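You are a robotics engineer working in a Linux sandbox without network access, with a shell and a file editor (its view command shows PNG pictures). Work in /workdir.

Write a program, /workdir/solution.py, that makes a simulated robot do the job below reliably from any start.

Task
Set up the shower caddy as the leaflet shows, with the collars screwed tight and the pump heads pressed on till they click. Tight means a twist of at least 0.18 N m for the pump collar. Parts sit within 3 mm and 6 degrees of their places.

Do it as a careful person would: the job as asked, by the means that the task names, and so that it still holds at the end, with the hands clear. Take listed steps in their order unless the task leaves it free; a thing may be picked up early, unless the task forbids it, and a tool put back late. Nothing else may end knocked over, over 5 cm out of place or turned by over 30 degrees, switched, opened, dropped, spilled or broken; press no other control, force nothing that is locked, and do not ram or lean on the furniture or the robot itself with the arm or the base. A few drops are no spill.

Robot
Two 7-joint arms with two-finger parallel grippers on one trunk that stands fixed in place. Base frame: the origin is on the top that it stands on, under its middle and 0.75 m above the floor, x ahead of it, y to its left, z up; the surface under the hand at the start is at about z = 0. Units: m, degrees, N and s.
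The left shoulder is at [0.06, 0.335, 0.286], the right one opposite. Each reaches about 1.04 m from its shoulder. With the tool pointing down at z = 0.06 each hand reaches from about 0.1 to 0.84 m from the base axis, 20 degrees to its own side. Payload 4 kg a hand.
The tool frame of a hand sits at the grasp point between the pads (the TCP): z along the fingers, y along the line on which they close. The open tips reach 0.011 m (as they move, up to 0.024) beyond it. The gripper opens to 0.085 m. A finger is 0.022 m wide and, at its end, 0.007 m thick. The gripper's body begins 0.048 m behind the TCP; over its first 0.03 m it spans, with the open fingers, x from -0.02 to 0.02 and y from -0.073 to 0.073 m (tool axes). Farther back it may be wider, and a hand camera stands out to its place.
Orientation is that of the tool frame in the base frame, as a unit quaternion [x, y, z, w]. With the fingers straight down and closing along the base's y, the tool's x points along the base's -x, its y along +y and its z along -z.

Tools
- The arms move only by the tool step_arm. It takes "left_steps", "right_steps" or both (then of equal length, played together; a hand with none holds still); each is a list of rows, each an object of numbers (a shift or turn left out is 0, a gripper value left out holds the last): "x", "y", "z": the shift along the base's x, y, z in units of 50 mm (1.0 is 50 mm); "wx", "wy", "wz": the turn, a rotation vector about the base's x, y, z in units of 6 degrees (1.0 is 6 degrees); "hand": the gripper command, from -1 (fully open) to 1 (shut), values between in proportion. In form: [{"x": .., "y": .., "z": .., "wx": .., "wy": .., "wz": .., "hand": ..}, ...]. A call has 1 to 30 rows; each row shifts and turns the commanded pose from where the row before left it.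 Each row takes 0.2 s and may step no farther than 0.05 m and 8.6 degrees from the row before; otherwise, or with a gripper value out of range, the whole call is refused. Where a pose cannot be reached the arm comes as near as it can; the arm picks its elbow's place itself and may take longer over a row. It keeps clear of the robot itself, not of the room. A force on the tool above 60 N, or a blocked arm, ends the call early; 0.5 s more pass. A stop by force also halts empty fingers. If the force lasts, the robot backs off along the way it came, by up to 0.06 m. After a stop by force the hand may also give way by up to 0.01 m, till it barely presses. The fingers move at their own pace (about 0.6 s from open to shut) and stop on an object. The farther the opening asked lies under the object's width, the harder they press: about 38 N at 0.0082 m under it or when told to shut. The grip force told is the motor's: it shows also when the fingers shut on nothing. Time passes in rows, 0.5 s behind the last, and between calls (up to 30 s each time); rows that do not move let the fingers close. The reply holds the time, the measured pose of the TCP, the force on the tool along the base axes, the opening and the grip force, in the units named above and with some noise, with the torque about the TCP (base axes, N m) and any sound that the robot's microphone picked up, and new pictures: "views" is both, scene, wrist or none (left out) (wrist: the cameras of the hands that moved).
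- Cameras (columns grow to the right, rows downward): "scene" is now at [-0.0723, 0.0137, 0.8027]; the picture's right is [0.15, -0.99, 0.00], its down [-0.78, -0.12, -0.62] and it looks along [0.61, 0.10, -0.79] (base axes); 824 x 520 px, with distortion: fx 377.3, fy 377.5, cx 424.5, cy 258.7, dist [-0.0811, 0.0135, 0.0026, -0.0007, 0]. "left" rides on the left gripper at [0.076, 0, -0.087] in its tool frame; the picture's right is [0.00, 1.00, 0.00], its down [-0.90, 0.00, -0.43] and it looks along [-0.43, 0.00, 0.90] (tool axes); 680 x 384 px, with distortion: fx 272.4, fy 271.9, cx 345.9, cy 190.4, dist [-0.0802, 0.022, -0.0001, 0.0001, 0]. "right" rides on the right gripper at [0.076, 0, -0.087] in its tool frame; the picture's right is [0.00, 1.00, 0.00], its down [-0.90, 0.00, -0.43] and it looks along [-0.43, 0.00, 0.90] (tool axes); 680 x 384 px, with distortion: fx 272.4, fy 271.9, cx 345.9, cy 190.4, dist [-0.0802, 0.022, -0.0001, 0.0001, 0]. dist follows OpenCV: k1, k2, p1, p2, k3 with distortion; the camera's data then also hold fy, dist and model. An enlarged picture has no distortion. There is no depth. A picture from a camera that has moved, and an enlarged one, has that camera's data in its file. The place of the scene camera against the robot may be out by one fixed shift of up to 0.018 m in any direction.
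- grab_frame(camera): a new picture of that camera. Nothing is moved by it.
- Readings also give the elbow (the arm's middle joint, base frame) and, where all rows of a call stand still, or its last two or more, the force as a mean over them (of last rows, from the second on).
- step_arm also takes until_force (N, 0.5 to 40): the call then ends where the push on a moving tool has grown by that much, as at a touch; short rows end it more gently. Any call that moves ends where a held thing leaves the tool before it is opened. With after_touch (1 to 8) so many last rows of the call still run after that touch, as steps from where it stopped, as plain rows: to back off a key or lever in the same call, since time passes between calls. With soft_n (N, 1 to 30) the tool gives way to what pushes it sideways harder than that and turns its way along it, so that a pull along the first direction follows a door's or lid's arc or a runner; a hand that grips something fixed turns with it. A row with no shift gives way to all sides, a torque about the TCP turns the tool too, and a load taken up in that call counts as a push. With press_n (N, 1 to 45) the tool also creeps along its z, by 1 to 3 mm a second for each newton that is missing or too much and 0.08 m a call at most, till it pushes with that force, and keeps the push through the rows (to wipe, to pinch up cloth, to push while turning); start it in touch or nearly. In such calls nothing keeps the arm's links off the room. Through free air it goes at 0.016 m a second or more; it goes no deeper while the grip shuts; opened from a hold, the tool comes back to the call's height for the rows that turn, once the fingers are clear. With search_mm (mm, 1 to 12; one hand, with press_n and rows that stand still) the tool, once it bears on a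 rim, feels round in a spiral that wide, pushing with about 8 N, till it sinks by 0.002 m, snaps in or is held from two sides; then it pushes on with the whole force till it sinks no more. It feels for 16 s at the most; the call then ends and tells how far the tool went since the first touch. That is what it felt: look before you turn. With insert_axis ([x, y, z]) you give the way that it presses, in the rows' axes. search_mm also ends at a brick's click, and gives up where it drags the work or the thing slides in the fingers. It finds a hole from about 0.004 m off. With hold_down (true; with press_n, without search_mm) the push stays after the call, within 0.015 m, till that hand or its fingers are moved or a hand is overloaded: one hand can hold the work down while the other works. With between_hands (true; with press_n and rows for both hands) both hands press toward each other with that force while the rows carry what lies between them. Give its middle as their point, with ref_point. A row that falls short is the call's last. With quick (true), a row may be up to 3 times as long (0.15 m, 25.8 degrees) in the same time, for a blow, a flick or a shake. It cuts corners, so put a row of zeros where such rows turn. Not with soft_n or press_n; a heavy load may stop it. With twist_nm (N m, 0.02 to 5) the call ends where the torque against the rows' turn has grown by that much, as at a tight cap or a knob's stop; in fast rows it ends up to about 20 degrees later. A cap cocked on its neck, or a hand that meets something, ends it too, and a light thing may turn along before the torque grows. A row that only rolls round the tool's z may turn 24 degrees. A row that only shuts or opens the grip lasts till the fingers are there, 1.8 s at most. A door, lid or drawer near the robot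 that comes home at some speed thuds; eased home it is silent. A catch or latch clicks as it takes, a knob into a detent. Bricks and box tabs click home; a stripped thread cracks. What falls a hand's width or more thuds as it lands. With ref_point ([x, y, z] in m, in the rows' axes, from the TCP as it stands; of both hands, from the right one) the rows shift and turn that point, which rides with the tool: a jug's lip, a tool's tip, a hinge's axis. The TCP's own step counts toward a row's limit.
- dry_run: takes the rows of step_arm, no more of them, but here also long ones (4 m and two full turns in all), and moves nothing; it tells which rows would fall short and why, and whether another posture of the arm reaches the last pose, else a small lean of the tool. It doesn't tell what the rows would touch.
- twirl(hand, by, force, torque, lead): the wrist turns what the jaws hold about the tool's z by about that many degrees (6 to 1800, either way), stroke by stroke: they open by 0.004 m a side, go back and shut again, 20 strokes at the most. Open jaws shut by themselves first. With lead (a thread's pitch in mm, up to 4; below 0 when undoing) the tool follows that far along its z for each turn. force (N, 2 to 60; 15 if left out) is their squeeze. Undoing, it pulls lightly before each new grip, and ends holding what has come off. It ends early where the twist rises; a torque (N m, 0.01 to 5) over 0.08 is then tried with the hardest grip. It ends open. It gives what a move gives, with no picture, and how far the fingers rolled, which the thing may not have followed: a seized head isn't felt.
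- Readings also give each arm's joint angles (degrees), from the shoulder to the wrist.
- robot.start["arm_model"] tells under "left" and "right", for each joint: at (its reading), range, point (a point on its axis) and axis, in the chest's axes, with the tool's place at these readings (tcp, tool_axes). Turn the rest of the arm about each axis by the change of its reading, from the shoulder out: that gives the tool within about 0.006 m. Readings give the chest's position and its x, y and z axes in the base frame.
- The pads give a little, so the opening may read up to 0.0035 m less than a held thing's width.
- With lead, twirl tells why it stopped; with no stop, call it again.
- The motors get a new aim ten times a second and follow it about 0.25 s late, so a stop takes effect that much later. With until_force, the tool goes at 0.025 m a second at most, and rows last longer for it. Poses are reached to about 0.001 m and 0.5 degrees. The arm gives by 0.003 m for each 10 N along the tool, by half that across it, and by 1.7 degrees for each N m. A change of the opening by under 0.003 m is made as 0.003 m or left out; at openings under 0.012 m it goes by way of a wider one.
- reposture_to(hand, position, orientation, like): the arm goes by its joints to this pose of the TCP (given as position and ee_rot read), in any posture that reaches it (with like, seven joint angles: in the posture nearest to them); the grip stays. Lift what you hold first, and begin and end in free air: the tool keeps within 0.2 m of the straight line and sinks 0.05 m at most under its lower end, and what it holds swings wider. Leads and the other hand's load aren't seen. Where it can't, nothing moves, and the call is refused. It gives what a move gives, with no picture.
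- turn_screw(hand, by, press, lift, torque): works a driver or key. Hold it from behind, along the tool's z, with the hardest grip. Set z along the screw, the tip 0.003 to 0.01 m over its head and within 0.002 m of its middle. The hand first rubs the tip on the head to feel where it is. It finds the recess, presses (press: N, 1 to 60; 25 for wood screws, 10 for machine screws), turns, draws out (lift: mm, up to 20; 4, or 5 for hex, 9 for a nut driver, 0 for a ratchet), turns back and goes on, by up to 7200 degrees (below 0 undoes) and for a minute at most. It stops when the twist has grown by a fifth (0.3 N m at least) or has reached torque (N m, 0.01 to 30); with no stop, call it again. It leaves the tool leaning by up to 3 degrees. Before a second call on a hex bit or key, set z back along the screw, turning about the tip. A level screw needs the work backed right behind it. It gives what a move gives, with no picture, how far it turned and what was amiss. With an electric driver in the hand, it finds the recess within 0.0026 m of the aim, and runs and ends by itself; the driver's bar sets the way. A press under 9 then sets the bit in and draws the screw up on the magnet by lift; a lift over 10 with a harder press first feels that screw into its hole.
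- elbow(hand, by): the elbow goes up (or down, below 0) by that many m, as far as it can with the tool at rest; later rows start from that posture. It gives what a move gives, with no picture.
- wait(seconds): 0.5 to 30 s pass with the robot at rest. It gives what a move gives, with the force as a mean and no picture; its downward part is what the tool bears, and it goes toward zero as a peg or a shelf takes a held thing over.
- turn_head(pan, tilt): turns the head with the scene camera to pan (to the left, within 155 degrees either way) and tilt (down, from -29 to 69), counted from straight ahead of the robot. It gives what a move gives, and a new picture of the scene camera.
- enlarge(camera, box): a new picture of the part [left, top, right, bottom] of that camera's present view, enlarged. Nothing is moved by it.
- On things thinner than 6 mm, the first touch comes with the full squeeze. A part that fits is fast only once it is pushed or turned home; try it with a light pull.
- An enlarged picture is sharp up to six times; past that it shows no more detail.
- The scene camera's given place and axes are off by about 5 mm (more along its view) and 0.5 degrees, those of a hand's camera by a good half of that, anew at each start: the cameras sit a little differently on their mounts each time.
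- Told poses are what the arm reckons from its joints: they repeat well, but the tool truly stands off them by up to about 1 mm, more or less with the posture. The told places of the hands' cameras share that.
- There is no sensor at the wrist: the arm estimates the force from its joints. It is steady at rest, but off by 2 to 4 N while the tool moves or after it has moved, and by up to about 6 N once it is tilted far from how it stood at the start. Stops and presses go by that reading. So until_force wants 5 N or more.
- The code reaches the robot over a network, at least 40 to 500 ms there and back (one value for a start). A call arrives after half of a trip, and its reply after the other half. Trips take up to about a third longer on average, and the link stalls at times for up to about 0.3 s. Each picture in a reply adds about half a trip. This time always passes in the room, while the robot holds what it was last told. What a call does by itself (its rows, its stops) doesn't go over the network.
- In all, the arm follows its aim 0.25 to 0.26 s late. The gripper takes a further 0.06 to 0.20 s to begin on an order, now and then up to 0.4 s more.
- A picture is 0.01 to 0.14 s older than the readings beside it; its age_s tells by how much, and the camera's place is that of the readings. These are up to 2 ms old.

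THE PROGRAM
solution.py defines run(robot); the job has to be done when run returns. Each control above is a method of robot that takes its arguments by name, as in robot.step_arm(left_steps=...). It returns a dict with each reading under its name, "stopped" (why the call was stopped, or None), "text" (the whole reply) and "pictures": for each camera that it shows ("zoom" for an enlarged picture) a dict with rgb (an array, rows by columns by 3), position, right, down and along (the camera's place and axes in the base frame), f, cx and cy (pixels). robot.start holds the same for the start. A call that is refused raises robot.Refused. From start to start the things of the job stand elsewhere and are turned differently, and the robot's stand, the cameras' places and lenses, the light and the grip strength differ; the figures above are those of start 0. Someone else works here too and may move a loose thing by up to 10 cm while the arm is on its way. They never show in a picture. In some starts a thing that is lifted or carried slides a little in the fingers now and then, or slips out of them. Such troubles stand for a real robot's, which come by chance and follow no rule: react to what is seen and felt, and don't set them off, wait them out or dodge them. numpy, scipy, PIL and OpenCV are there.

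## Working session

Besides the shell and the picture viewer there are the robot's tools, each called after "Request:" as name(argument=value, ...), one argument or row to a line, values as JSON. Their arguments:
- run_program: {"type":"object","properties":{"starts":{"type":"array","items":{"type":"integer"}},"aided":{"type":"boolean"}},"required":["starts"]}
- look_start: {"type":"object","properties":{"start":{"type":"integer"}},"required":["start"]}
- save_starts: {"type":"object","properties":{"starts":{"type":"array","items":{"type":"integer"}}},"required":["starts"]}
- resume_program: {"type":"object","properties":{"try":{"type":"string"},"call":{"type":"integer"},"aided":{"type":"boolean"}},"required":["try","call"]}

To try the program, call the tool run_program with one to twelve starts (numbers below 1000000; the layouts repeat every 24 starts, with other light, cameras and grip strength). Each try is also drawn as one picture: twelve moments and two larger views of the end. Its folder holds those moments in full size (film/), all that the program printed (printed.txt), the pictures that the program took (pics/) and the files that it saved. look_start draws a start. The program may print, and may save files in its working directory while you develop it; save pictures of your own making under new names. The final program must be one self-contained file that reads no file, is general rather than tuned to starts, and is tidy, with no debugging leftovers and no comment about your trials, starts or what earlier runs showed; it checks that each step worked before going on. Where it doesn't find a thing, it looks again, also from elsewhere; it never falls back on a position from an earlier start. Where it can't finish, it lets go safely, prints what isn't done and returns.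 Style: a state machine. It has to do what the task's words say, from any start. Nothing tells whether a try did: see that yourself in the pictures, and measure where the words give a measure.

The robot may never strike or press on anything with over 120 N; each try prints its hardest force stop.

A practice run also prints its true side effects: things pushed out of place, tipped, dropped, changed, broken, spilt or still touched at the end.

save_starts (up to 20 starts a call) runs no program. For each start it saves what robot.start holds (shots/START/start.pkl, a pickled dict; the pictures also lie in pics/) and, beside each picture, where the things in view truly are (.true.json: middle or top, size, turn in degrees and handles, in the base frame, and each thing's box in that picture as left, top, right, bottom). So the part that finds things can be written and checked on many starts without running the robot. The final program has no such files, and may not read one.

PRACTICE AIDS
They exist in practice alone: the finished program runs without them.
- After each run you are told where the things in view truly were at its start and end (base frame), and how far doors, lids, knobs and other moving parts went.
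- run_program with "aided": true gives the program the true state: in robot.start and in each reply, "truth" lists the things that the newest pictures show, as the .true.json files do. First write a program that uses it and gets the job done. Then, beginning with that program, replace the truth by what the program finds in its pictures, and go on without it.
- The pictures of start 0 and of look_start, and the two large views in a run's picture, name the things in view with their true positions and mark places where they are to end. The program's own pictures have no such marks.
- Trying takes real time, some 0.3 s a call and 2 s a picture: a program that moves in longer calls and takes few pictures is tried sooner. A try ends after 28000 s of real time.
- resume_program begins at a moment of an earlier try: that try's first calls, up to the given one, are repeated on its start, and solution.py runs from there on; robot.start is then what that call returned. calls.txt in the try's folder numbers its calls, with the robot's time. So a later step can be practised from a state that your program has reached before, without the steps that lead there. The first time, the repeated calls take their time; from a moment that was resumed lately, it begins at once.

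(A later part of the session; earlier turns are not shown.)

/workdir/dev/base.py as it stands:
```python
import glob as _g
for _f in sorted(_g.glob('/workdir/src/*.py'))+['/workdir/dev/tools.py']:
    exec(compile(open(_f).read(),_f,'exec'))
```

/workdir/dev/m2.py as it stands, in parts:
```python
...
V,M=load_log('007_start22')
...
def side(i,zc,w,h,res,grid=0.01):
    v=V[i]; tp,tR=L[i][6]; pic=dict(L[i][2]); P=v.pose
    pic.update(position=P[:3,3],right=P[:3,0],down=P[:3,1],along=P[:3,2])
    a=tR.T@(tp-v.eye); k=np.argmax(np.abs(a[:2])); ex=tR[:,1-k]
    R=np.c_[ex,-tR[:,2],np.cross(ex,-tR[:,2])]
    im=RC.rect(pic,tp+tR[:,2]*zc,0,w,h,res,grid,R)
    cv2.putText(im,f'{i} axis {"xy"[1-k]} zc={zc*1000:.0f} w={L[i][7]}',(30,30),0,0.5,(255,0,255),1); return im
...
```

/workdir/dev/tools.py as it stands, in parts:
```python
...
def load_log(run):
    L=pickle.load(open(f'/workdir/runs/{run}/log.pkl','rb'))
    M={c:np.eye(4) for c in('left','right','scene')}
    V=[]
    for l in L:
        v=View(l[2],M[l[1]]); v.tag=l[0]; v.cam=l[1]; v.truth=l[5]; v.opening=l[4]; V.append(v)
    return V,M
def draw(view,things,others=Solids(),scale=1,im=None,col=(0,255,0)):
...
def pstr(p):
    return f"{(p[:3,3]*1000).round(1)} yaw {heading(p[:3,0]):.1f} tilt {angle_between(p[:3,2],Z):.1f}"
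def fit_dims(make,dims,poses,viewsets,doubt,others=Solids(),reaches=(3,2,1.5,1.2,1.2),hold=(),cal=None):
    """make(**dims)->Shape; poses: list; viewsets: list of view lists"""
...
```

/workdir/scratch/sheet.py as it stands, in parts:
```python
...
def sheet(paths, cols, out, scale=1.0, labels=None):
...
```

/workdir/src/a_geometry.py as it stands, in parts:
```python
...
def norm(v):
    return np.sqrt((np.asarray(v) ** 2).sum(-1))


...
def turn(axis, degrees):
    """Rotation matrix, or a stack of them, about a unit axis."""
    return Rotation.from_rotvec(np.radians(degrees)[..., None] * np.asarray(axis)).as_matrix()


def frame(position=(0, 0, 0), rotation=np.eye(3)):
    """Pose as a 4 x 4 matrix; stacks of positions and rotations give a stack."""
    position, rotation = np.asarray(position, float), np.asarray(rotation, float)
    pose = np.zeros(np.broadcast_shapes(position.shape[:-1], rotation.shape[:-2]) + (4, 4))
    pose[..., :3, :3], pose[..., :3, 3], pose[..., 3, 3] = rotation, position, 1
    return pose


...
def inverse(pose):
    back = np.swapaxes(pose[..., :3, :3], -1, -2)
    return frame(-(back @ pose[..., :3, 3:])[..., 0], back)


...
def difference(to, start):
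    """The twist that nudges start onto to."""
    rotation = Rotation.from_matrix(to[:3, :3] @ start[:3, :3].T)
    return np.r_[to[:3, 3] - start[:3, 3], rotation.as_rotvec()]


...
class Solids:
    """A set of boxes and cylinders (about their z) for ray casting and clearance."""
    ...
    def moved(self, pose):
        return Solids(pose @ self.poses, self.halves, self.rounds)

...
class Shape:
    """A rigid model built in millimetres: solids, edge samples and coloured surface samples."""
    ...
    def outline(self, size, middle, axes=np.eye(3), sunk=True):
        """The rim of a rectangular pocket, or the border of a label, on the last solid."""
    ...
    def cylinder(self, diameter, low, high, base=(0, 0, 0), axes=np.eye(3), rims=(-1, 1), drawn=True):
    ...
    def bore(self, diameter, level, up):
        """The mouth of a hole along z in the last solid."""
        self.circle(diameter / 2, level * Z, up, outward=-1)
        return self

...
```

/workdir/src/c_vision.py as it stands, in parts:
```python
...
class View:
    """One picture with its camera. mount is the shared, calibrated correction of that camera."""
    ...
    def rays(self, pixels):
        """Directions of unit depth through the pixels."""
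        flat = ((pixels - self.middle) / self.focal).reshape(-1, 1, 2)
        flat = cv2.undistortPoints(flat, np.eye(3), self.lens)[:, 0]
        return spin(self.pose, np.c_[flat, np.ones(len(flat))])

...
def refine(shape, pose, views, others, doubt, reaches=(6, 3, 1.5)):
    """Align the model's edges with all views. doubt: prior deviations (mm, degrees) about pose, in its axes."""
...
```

View /workdir/scratch/a.png

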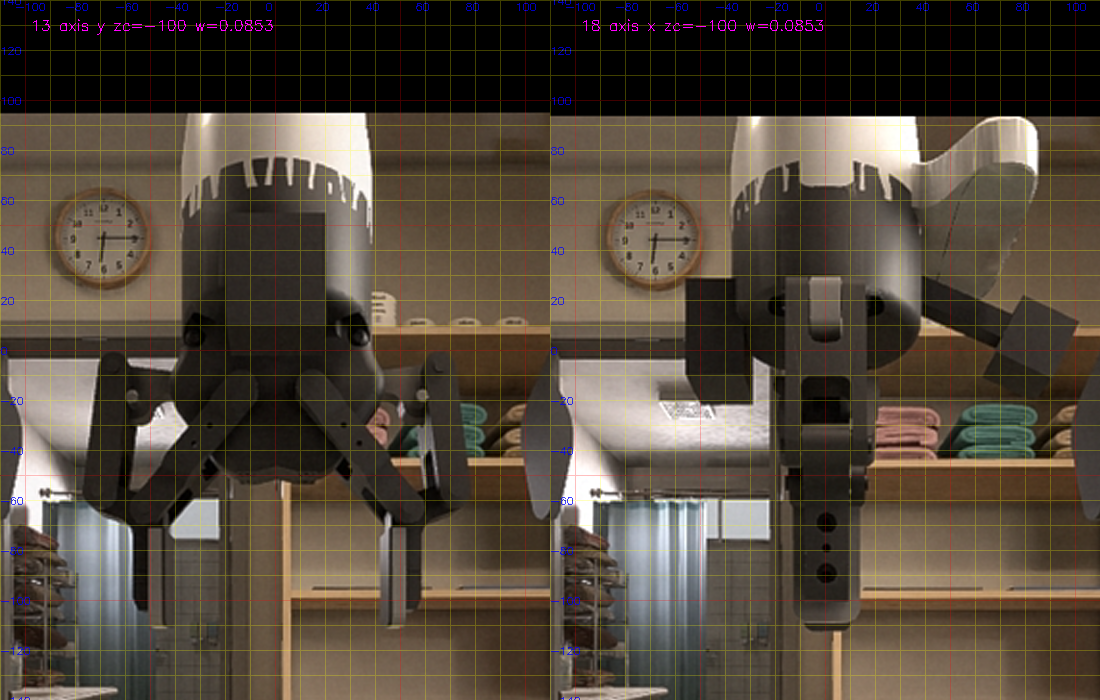

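View /workdir/scratch/b.png

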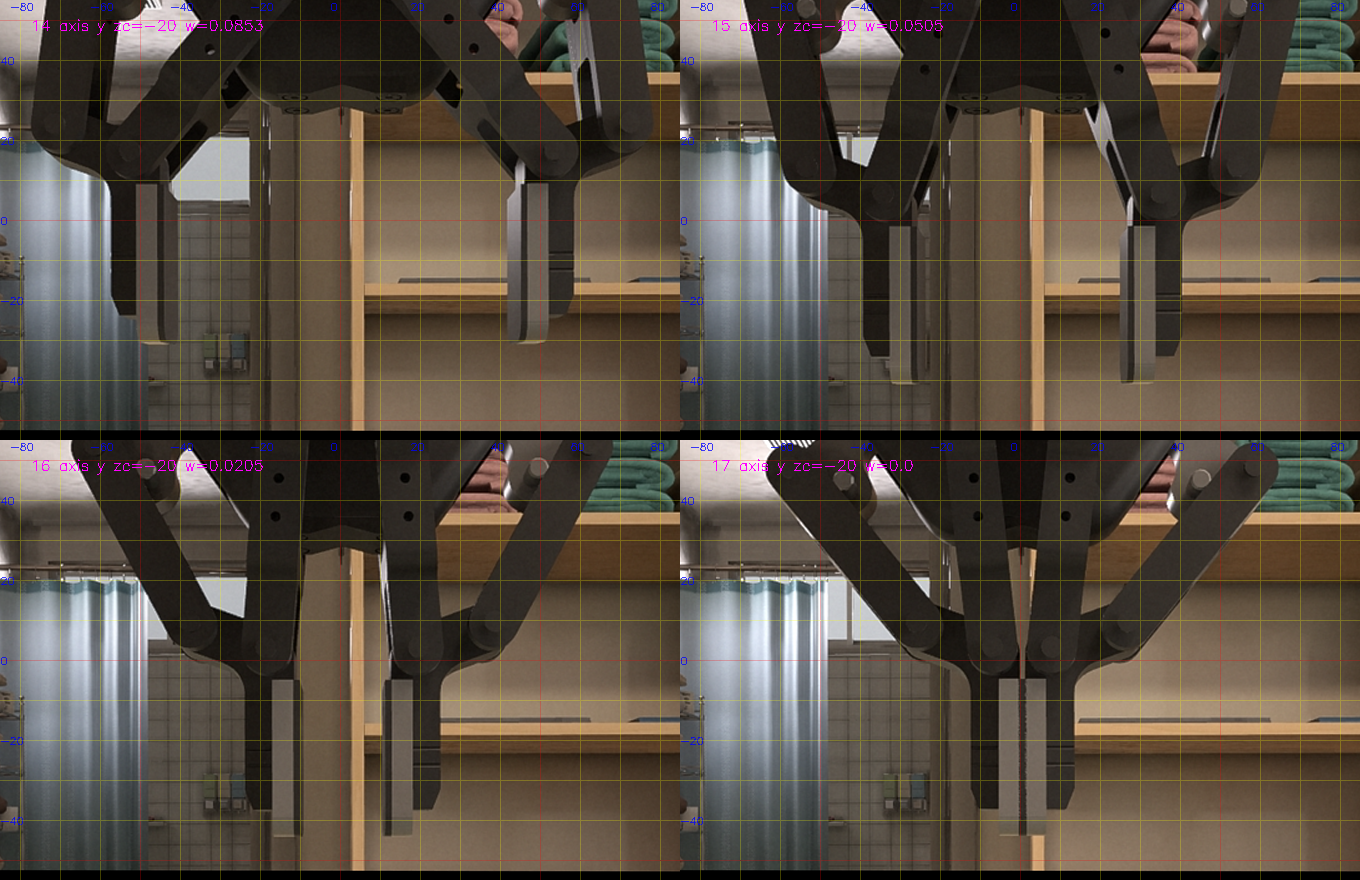

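```bash
cd /workdir
cat >> dev/m2.py <<'E'
sheet([side(21,0.07,0.025,0.08,0.00025),side(22,0.028,0.025,0.04,0.000125,0.005),side(25,0.028,0.025,0.04,0.000125,0.005)],3,'scratch/a.png')
sheet([side(27,0.02,0.04,0.022,0.000125,0.005),side(29,0.02,0.04,0.022,0.000125,0.005),side(32,0.02,0.04,0.022,0.000125,0.005),V[35].rgb[...,::-1],V[30].rgb[...,::-1],V[33].rgb[...,::-1]],2,'scratch/b.png')
sheet([side(37,0.02,0.05,0.025,0.00015,0.005),V[40].rgb[...,::-1],side(42,0.02,0.05,0.025,0.00015,0.005),side(44,0.02,0.05,0.025,0.00015,0.005),side(47,0.03,0.1,0.058,0.0003),V[48].rgb[...,::-1]],2,'scratch/c.png')
E
python3 dev/m2.py >/dev/null
```

```text
(no output)
```

View /workdir/scratch/a.png

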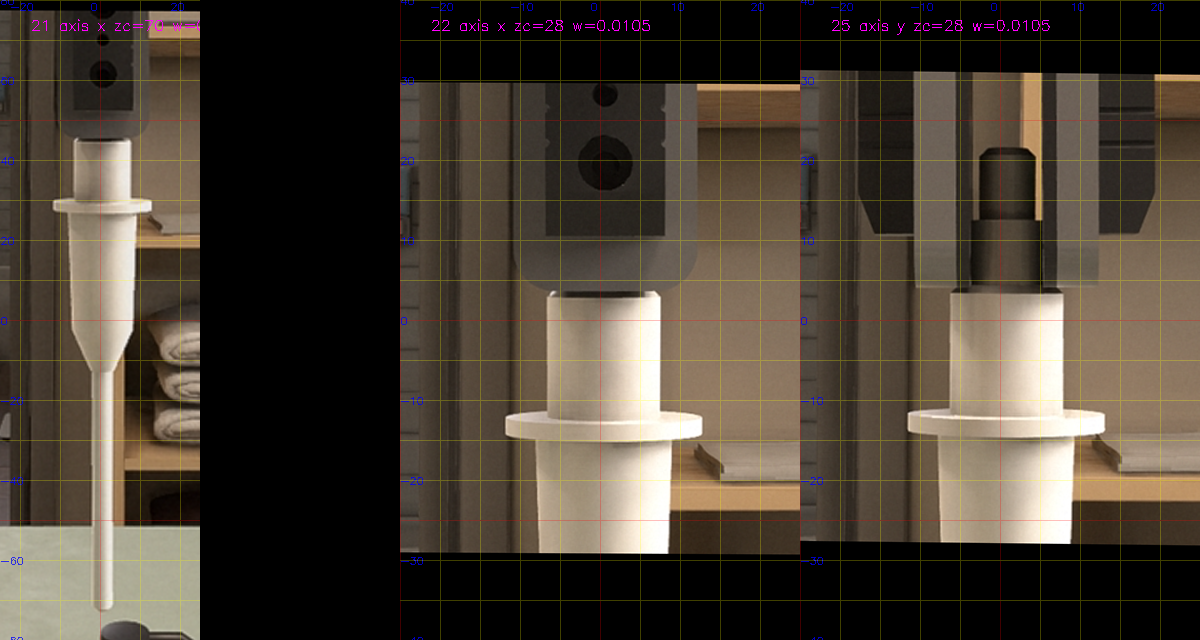

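View /workdir/scratch/b.png

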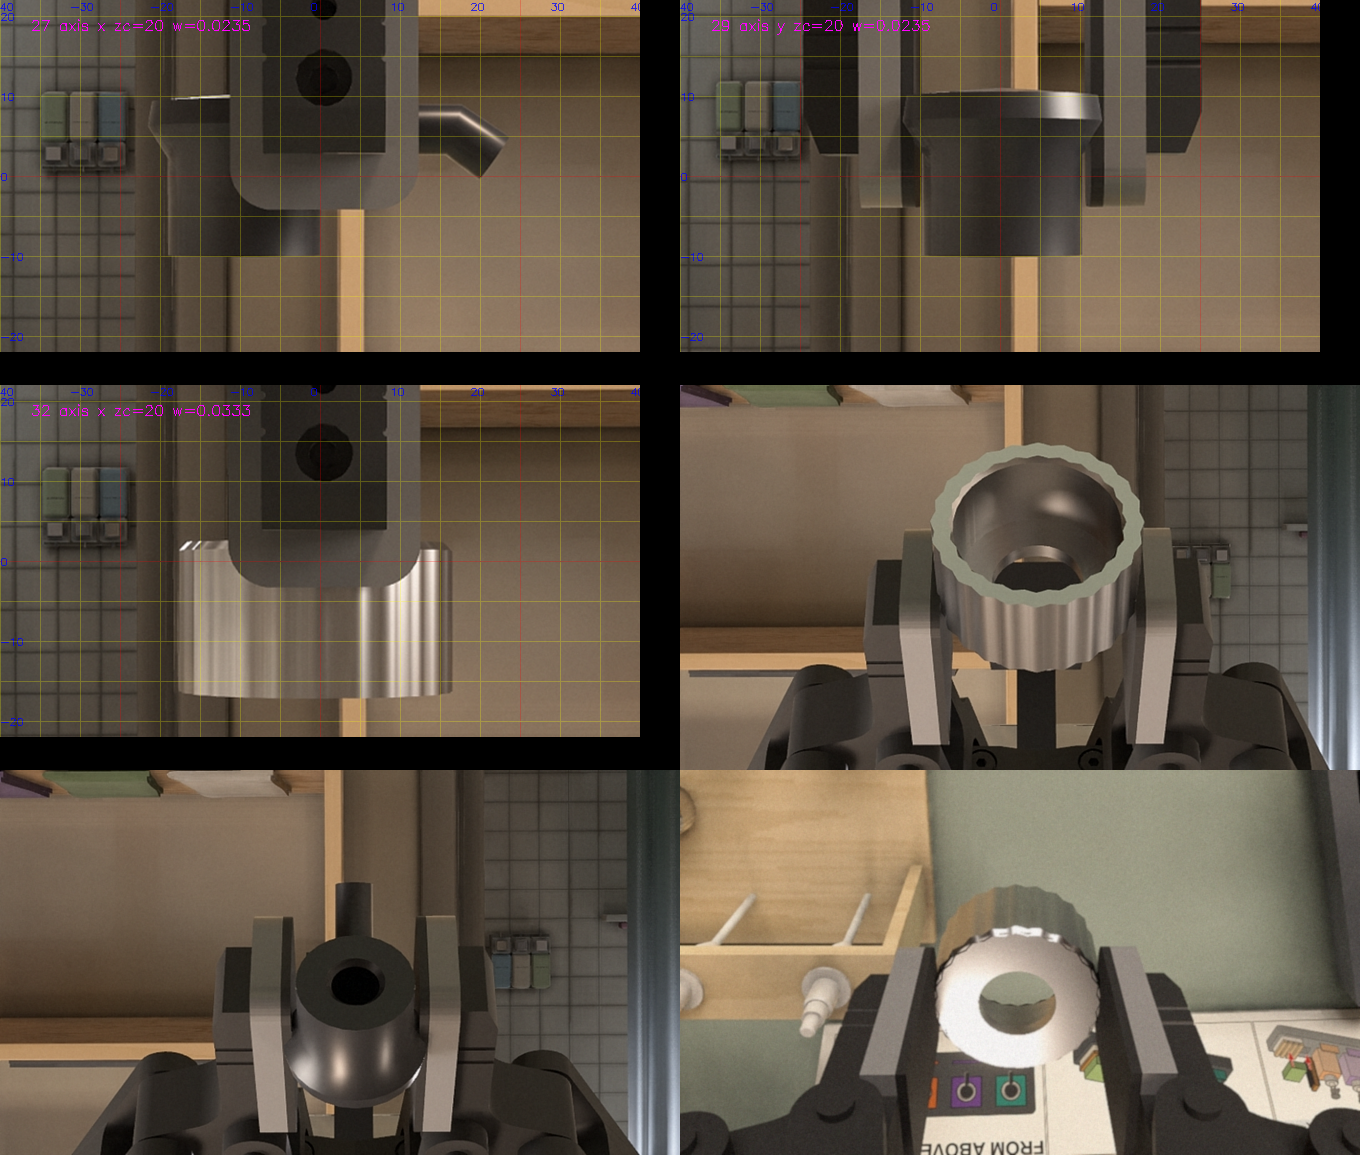

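View /workdir/scratch/c.png

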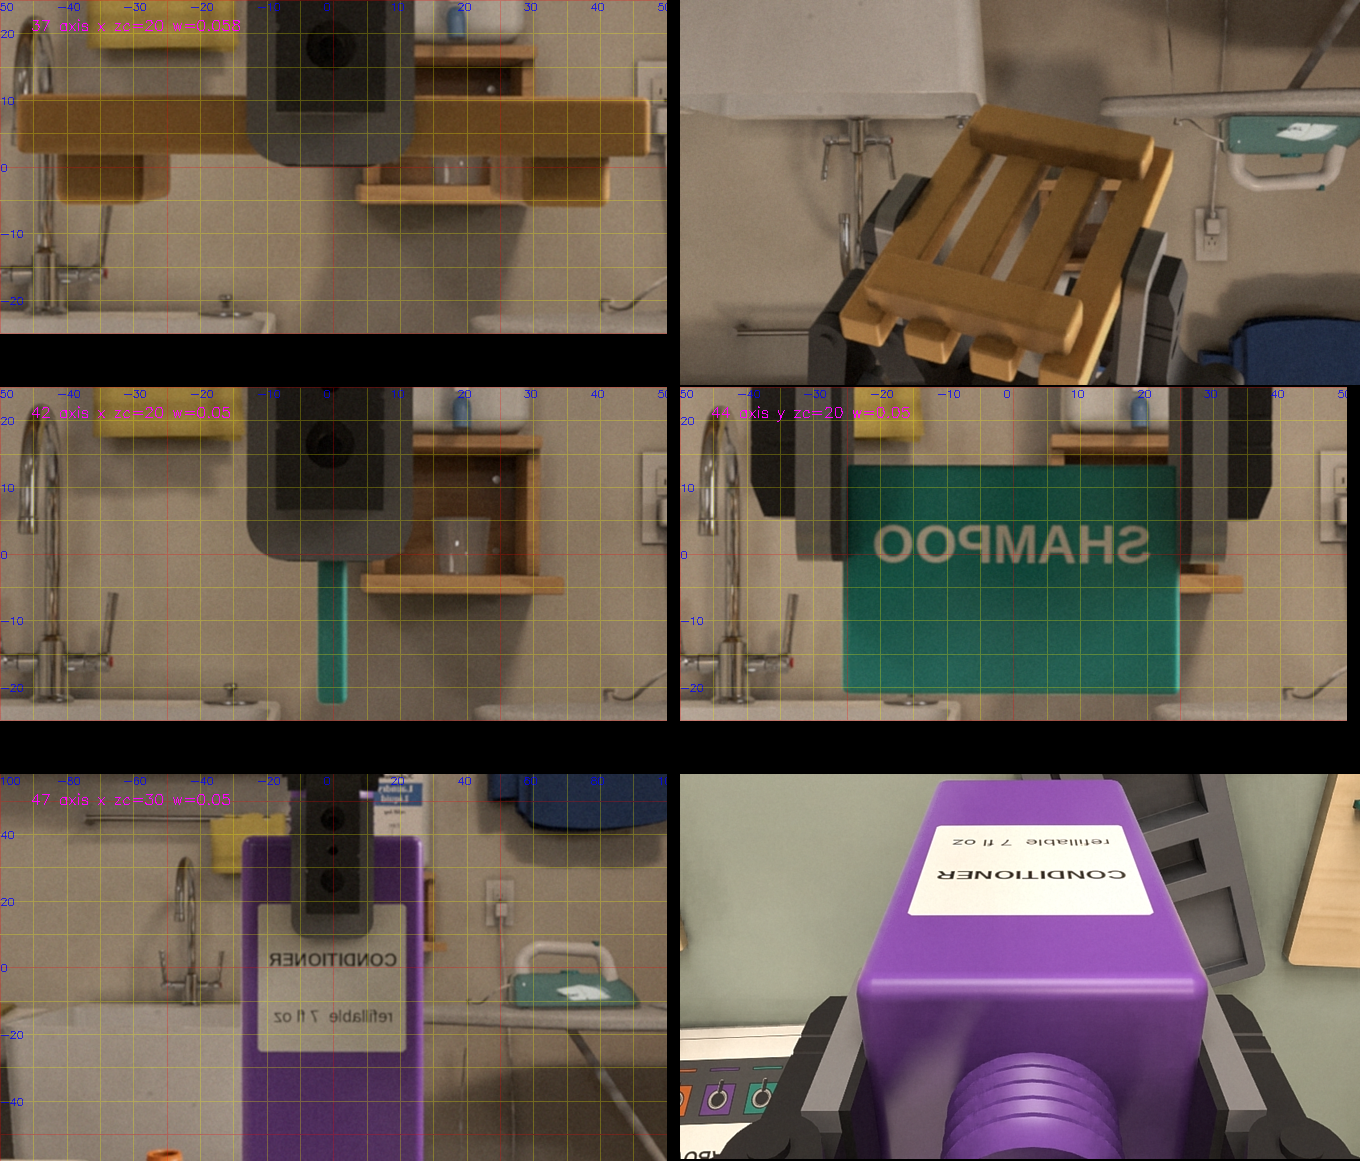

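```bash
cd /workdir
cat > dev/m3.py <<'E'
exec(open('/workdir/dev/base.py').read())
V,M=load_log('005_start22'); M2=pickle.load(open('scratch/M22.pkl','rb'))
for k in M: M[k][:]=M2[k]
W,M3=load_log('007_start22')
for k in M: M3[k][:]=M2[k]
rv=[v for v in V if v.cam=='right' and v.tag not in('rb',) and not v.lens.any()]; lv=[v for v in V if v.cam=='left' and not v.lens.any()]
flat=(9,9,.01,.01,.01,9)
def bottle(w,h,r,nd,nh,ni,lw,lh,lz):
    s=Shape().box((w,w,h),(0,0,h/2),r,r)
    for a in(0,90,180,270):
        R=turn(Z,a)@turn(X,90); s.outline((lw,lh),R[:,2]*w/2+Z*lz,R,sunk=False)
    return s.cylinder(nd,h,nh).bore(ni,nh,1)
B=[at(370,-374,12,-78),at(390,-296,12,86),at(402,-468,12,76)]
D,B=fit_dims(bottle,dict(w=50,h=95,r=2.5,nd=28,nh=111,ni=22,lw=40,lh=40,lz=58),B,[rv]*3,flat)
print([pstr(b) for b in B]); SB=bottle(**D)
O=SB.solids.moved(B[0])+SB.solids.moved(B[1])+SB.solids.moved(B[2])
def dish(w,l,h,wi,li,r): return Shape().box((w,l,h),(0,0,h/2),r,0.7).outline((wi,li),(0,0,h))
D,(pd,)=fit_dims(dish,dict(w=58,l=85,h=22,wi=50,li=77,r=3),[at(546,-456,12,86)],[rv],flat,O); SD=dish(**D); print(pstr(pd))
def soap(w,l,h,r): return Shape().box((w,l,h),(0,0,h/2),r,r)
D,(ps,)=fit_dims(soap,dict(w=44,l=70,h=22,r=4),[at(555,-301,12,86)],[rv],flat,O,hold=('h',)); SS=soap(**D); print(pstr(ps))
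def grid(w,l,h,sw,x1,rw,rl,ry):
    s=Shape()
    for x in(-w/2+sw/2,-x1,x1,w/2-sw/2): s.box((sw,l,h-7),(x,0,h/2+3.5),.7,.7)
    for y in(-ry,ry): s.box((rl,rw,7),(0,y,3.5),.7,.7)
    return s
D,(pg,)=fit_dims(grid,dict(w=58,l=85,h=15,sw=10,x1=8,rw=11,rl=49,ry=32),[at(551,-376,12,86)],[rv],flat,O); SG=grid(**D); print(pstr(pg))
def rboard(l,w,h,r): return Shape().box((l,w,h),(0,0,h/2),r)
D,(pr,)=fit_dims(rboard,dict(l=256,w=220,h=12,r=5),[at(478,-377,0,-4)],[rv],flat,O,reaches=(10,6,3,2,1.5),hold=('h',)); SR=rboard(**D); print(pstr(pr))
def plate(w,t,h): return Shape().box((w,t,h),(0,0,h/2),.7,.7)
D,pp=fit_dims(plate,dict(w=50,t=4,h=34),[at(465,-301,4,86),at(456,-450,4,86),at(461,-376,4,86)],[rv]*3,flat,O+SR.solids.moved(pr)); SP=plate(**D)
print([pstr(inverse(pr)@p) for p in pp])
def lboard(x0,x1,w,h,rw,rl,rh,rt,pt,pw,hx,hw,hl,hh,hiw,hil):
    s=Shape().box((x1-x0,w,h),((x0+x1)/2,0,h/2))
    s.box((rw,rl,rt),(0,0,rh-rt/2))
    for a in(-1,1): s.box((pw,pt,rh-rt-h),(0,a*(rl-pt)/2,(rh-rt+h)/2))
    return s.box((hl,hw,hh),(hx,0,h+hh/2)).outline((hil,hiw),(hx,0,h+hh))
D,(pl,)=fit_dims(lboard,dict(x0=-25,x1=225,w=215,h=10,rw=38,rl=215,rh=116,rt=6,pt=8,pw=38,hx=190,hw=34,hl=44,hh=16,hiw=24,hil=34),[at(405,270,0,0)],[lv+[V[36],V[41],V[46]]],(.1,.1,.01,.01,.01,1),reaches=(10,8,6,4,3,2,1.5),hold=('h',)); SL=lboard(**D); print(pstr(pl))
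def brush(t,w,h,r,bt,bw,z0,z1): return Shape().box((t,w,h),(0,0,h/2),r,r).box((bt,bw,z1-z0),(0,0,(z0+z1)/2))
D,(pb,)=fit_dims(brush,dict(t=12,w=32,h=88,r=2,bt=22,bw=26,z0=3,z1=76),[at(611,353,10,60)],[lv],flat); SBr=brush(**D); print(pstr(pb))
def collar(d,h,hole): return Shape(step=2).cylinder(d,0,h).bore(hole,h,1)
D,(pc,)=fit_dims(collar,dict(d=34,h=18.5,hole=15),[at(625,222,10,60)],[lv],flat); SC=collar(**D); print(pstr(pc))
def head(d,h,db,nd,nz,nl): return Shape(step=2).cylinder(db,0,14,rims=(-1,)).cylinder(d,16,h,rims=(1,)).cylinder(nd,12,nl,(0,0,nz),turn(Y,90),rims=())
D,ph=fit_dims(head,dict(d=24,h=20,db=19.5,nd=5.5,nz=15.7,nl=28),[at(529.5,y,22,0) for y in(195,270,345)],[lv]*3,flat,hold=('nl',)); SH=head(**D); print([pstr(inverse(pl)@p) for p in ph])
T=[(SB,b) for b in B]+[(SD,pd),(SS,ps),(SG,pg),(SR,pr),(SL,pl),(SBr,pb),(SC,pc)]+[(SP,p) for p in pp]+[(SH,p) for p in ph]
sheet([draw(V[i],T) for i in(22,17,12,42,44,50,39,36)],2,'scratch/a.png')
E
python3 dev/m3.py
```

```text
w=49.92(0.04) h=94.99(0.07) r=2.81(0.09) nd=25.03(0.05) nh=111.51(0.05) ni=19.44(0.06) lw=40.32(0.06) lh=40.38(0.13) lz=55.91(0.08)
['[ 369.2 -373.4   12. ] yaw -77.2 tilt 0.1', '[ 390.  -295.5   12. ] yaw 86.4 tilt 0.0', '[ 401.6 -467.7   12. ] yaw 76.8 tilt 0.0']
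w=57.95(0.06) l=85.12(0.09) h=21.92(0.07) wi=50.07(0.07) li=77.38(0.10) r=3.91(0.39)
[ 545.8 -455.1   12. ] yaw 86.6 tilt 0.0
w=44.60(0.15) l=69.09(0.22) r=3.72(0.25)
[ 555.  -300.8   12. ] yaw 86.6 tilt 0.0
w=57.48(0.04) l=84.77(0.09) h=15.22(0.05) sw=9.58(0.02) x1=7.99(0.02) rw=11.72(0.13) rl=49.50(0.96) ry=31.41(0.07)
[ 550.3 -375.2   12.1] yaw 86.6 tilt 0.0
l=252.24(0.09) w=223.06(0.06) r=6.72(0.55)
[ 471.6 -372.    -0. ] yaw -3.4 tilt 0.1
w=50.10(0.08) t=3.27(0.04) h=33.97(0.07)
['[-10.9  71.5   4. ] yaw 89.5 tilt 0.1', '[-11.1 -78.7   4.1] yaw 89.9 tilt 0.1', '[-11.3  -3.6   4. ] yaw 89.9 tilt 0.1']
x0=-25.68(0.11) x1=229.97(0.07) w=229.53(0.08) rw=40.62(0.07) rl=220.43(0.13) rh=115.79(0.09) rt=-0.34(0.15) pt=7.80(0.09) pw=39.24(0.10) hx=192.75(0.08) hw=35.24(0.08) hl=40.41(0.12) hh=14.18(0.09) hiw=24.98(0.10) hil=40.62(0.14)
[404.2 271.1   0. ] yaw 0.1 tilt 0.1
t=9.55(0.35) w=30.01(0.21) h=87.75(0.21) r=-3.16(0.47) bt=19.30(0.24) bw=25.84(0.14) z0=2.45(0.25) z1=75.83(0.28)
[609.  353.3  10. ] yaw 63.3 tilt 0.0
d=32.93(0.08) h=18.62(0.10) hole=14.52(0.14)
[624.2 223.   10. ] yaw 60.0 tilt 0.0
d=23.45(0.08) h=18.71(0.12) db=18.04(0.12) nd=6.19(0.09) nz=16.31(0.17)
['[125.  -75.1  22.2] yaw 0.0 tilt 0.1', '[125.   -0.1  22.3] yaw 0.2 tilt 0.1', '[125.1  75.2  22.4] yaw -0.8 tilt 0.2']
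```

View /workdir/scratch/a.png

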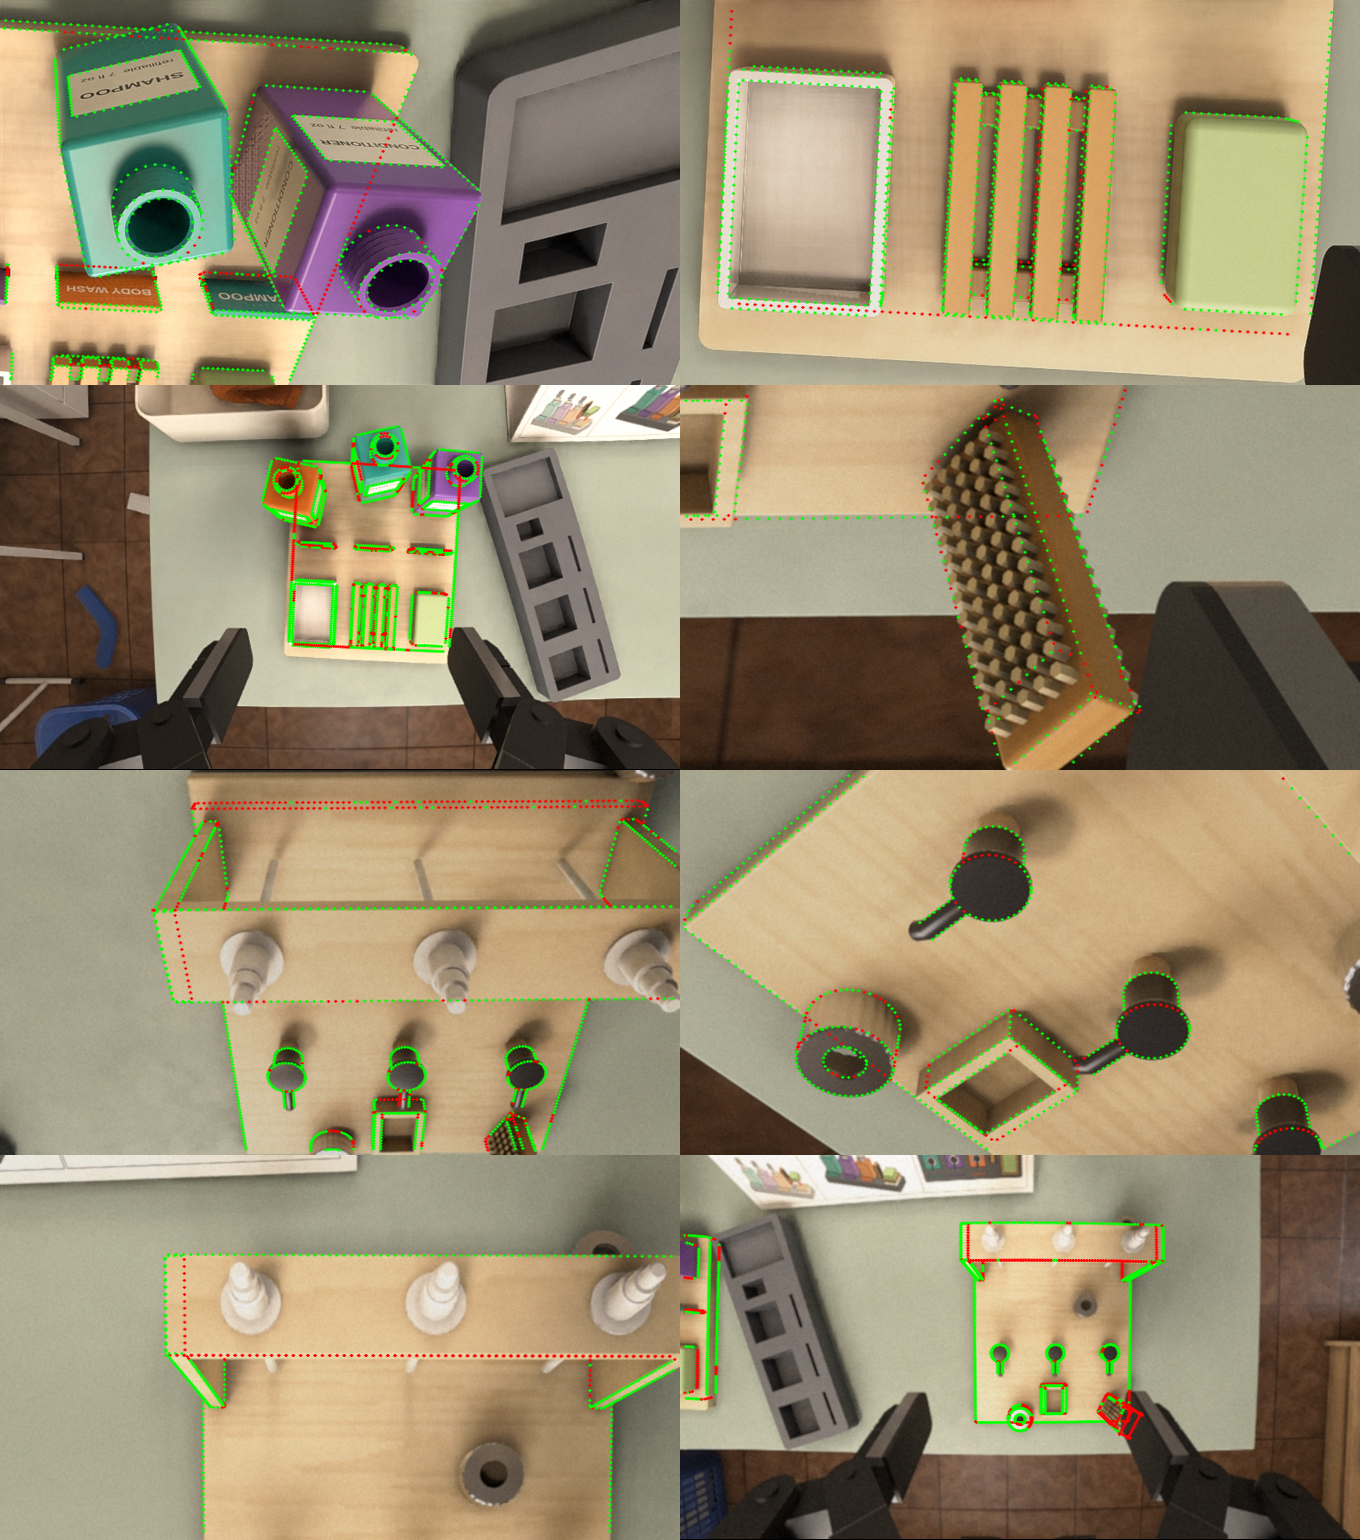

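```bash
cd /workdir
cat > dev/m4.py <<'E'
exec(open('/workdir/dev/base.py').read())
V,M=load_log('005_start22'); M2=pickle.load(open('scratch/M22.pkl','rb'))
for k in M: M[k][:]=M2[k]
rv=[v for v in V if v.cam=='right' and v.tag not in('rb',) and not v.lens.any()]; lv=[v for v in V if v.cam=='left' and not v.lens.any()]
flat=(9,9,.01,.01,.01,9)
def rboard(x0,x1,w,r): return Shape().box((x1-x0,w,12),((x0+x1)/2,0,6),r)
D,(pr,)=fit_dims(rboard,dict(x0=-115,x1=152,w=232,r=6),[at(460.3,-375.3,0,-3.4)],[rv+[V[12],V[0]]],(.05,2,.01,.01,.01,1),reaches=(8,6,3,2,1.5)); print(pstr(pr))
def lboard(x0,x1,w,rt,hx,hw,hl,hh):
    s=Shape().box((x1-x0,w,10),((x0+x1)/2,0,5)).box((40,220,rt),(0,0,116-rt/2))
    return s.box((hl,hw,hh),(hx,0,10+hh/2)).outline((hl-10,hw-10),(hx,0,10+hh))
D,(pl,)=fit_dims(lboard,dict(x0=-42,x1=230,w=230,rt=6,hx=195,hw=35,hl=45,hh=14),[at(404.2,271.1,0,0.1)],[lv+[V[36],V[41],V[46]]],(.1,.1,.01,.01,.01,1),reaches=(6,4,3,2,1.5))
def onz(v,px,z):
    r=v.rays(np.array(px,float)); return v.eye+r*((z-v.eye[2])/r[:,2])[:,None]
d=pickle.load(open('shots/22/start.pkl','rb')); sv=View(d['pictures']['scene'],np.eye(4))
SC=Shape().box((336,108,28),(0,0,16),7.5); pc=at(501,-129.3,0,-161.6); print(pstr(refine(SC,pc,[sv],Solids(),flat,(25,15,8,4,2))))
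b=onz(V[0],[(312,53),(608,50)],0.004); print('bottom',b,norm(b[1]-b[0]))
print('base',onz(sv,[(252,482),(451,404)],0.002))
for z in(0.26,0.28,0.3,0.32): t=onz(sv,[(179,427),(451,330)],z); print(z,t,norm(t[1]-t[0]))
print('table',onz(sv,[(103,293),(533,187),(70,480),(719,423)],0))
for z in (0.08,0.1,0.12): print('tub',onz(sv,[(520,280),(591,408),(673,367)],z))
W,_=load_log('006_start0'); print('tub0',[onz(W[2],[(405,52),(521,181),(622,92)],z) for z in(0.08,0.1,0.12)], [onz(W[0],[(587,176),(683,232),(722,192),(626,135)],z) for z in(0.08,0.1,0.12)])
print('shelf',[(z,onz(W[2],[(638,141),(362,372)],z),onz(W[0],[(592,516),(640,430)],z)) for z in(0,0.1,0.2,0.3)])
E
python3 dev/m4.py
```

```text
x0=-115.71(0.06) x1=154.38(0.07) w=229.77(0.04) r=6.11(0.45)
[ 461.  -374.7   -0. ] yaw -3.4 tilt 0.0
x0=-39.86(0.06) x1=229.91(0.07) w=229.51(0.07) rt=7.44(0.15) hx=195.46(0.07) hw=35.13(0.06) hl=45.56(0.09) hh=14.00(0.08)
[ 520.3 -108.     0. ] yaw -161.6 tilt 0.0
bottom [[ 0.308 -0.177  0.004]
 [ 0.297  0.246  0.004]] 0.42302997583642954
base [[ 0.117  0.257  0.002]
 [ 0.133 -0.164  0.002]]
0.26 [[ 0.159  0.262  0.26 ]
 [ 0.177 -0.165  0.26 ]] 0.4281281524383132
0.28 [[ 0.151  0.252  0.28 ]
 [ 0.168 -0.16   0.28 ]] 0.41236496567696146
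0.3 [[ 0.142  0.241  0.3  ]
 [ 0.158 -0.155  0.3  ]] 0.3966017789156098
0.32 [[ 0.133  0.23   0.32 ]
 [ 0.149 -0.15   0.32 ]] 0.380838592154258
table [[ 0.714  0.635  0.   ]
 [ 0.699 -0.693  0.   ]
 [ 0.232  0.62   0.   ]
 [-0.113 -0.696 -0.   ]]
tub [[ 0.329 -0.419  0.08 ]
 [ 0.01  -0.405  0.08 ]
 [ 0.017 -0.622  0.08 ]]
tub [[ 0.318 -0.408  0.1  ]
 [ 0.008 -0.394  0.1  ]
 [ 0.014 -0.606  0.1  ]]
tub [[ 0.307 -0.398  0.12 ]
 [ 0.005 -0.384  0.12 ]
 [ 0.012 -0.589  0.12 ]]
tub0 [array([[ 0.666, -0.449,  0.08 ],
       [ 0.467, -0.659,  0.08 ],
       [ 0.617, -0.811,  0.08 ]]), array([[ 0.661, -0.445,  0.1  ],
       [ 0.471, -0.645,  0.1  ],
       [ 0.614, -0.79 ,  0.1  ]]), array([[ 0.656, -0.441,  0.12 ],
       [ 0.475, -0.632,  0.12 ],
       [ 0.612, -0.77 ,  0.12 ]])] [array([[ 0.624, -0.431,  0.08 ],
       [ 0.444, -0.63 ,  0.08 ],
       [ 0.578, -0.796,  0.08 ],
       [ 0.794, -0.592,  0.08 ]]), array([[ 0.605, -0.419,  0.1  ],
       [ 0.429, -0.613,  0.1  ],
       [ 0.559, -0.774,  0.1  ],
       [ 0.77 , -0.575,  0.1  ]]), array([[ 0.585, -0.407,  0.12 ],
       [ 0.414, -0.595,  0.12 ],
       [ 0.541, -0.751,  0.12 ],
       [ 0.745, -0.559,  0.12 ]])]
shelf [(0, array([[ 0.535, -0.95 ,  0.   ],
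       [-0.03 , -0.402,  0.   ]]), array([[-0.129, -0.302,  0.   ],
       [ 0.014, -0.431,  0.   ]])), (0.1, array([[ 0.539, -0.836,  0.1  ],
       [ 0.083, -0.394,  0.1  ]]), array([[-0.123, -0.264,  0.1  ],
       [ 0.002, -0.376,  0.1  ]])), (0.2, array([[ 0.543, -0.723,  0.2  ],
       [ 0.196, -0.386,  0.2  ]]), array([[-0.117, -0.226,  0.2  ],
       [-0.01 , -0.322,  0.2  ]])), (0.3, array([[ 0.548, -0.61 ,  0.3  ],
       [ 0.308, -0.377,  0.3  ]]), array([[-0.111, -0.188,  0.3  ],
       [-0.022, -0.268,  0.3  ]]))]
```

```bash
cd /workdir
cat > dev/m5.py <<'E'
exec(open('/workdir/dev/base.py').read())
V,M=load_log('007_start22'); M2=pickle.load(open('scratch/M22.pkl','rb'))
L=pickle.load(open('runs/007_start22/log.pkl','rb'))
for k in M: M[k][:]=M2[k]
for run in('007_start22','006_start0','006_start9'):
  W,_=load_log(run); LL=pickle.load(open(f'runs/{run}/log.pkl','rb'))
  for h in('left','right'):
    T=[inverse(frame(*l[3]))@v.told for v,l in zip(W,LL) if v.cam==h]
    D=np.array([difference(t,T[0]) for t in T])*[1e3,1e3,1e3,57.3,57.3,57.3]
    print(run,h,T[0][:3,3]*1e3+D[:,:3].mean(0),D.std(0))
def pads(w,pw,pt,tip,x0,y0):
    s=Shape(step=1.5)
    for a in(-1,1): s.box((pw,pt,38),(x0,y0+a*(w+pt)/2,tip-19))
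    e=s.edges; z=e[:,2]/MM; keep=(z>tip-30)&~((z>tip-5)&(np.abs(e[:,0]/MM-x0)>pw/2-5))
    s.edges=e[keep]; return s
ims=[]
for h in('left','right'):
    ids=[i for i,v in enumerate(V) if v.cam==h and v.tag=='cal']
    D,P=fit_dims(pads,dict(w=85.3,pw=22,pt=7,tip=10.7,x0=0,y0=0),[frame(*L[i][3]) for i in ids],[[V[i]] for i in ids],(1e-3,)*6)
    ims.append(draw(V[ids[1]],[(pads(**D),P[1])]))
sheet(ims,2,'scratch/a.png')
E
python3 dev/m5.py
```

```text
007_start22 left [ 76.993  -0.949 -87.716] [0.109 0.141 0.161 0.075 0.081 0.073]
007_start22 right [ 76.403  -0.633 -86.658] [0.155 0.133 0.204 0.052 0.084 0.029]
006_start0 left [ 76.849  -1.072 -87.702] [0.21  0.206 0.123 0.072 0.073 0.037]
006_start0 right [ 76.323  -0.896 -86.784] [0.16  0.118 0.227 0.061 0.026 0.055]
006_start9 left [ 76.83   -0.948 -87.634] [0.049 0.345 0.202 0.061 0.039 0.032]
006_start9 right [ 76.375  -0.726 -87.   ] [0.227 0.319 0.253 0.025 0.04  0.055]
w=85.04(1.70) pw=23.79(0.49) pt=4.99(0.13) tip=9.26(1.89) x0=1.26(1.48) y0=0.33(0.03)
w=95.08(1.72) pw=26.85(0.50) pt=5.48(0.12) tip=20.86(1.83) x0=-7.22(1.51) y0=-0.28(0.04)
```

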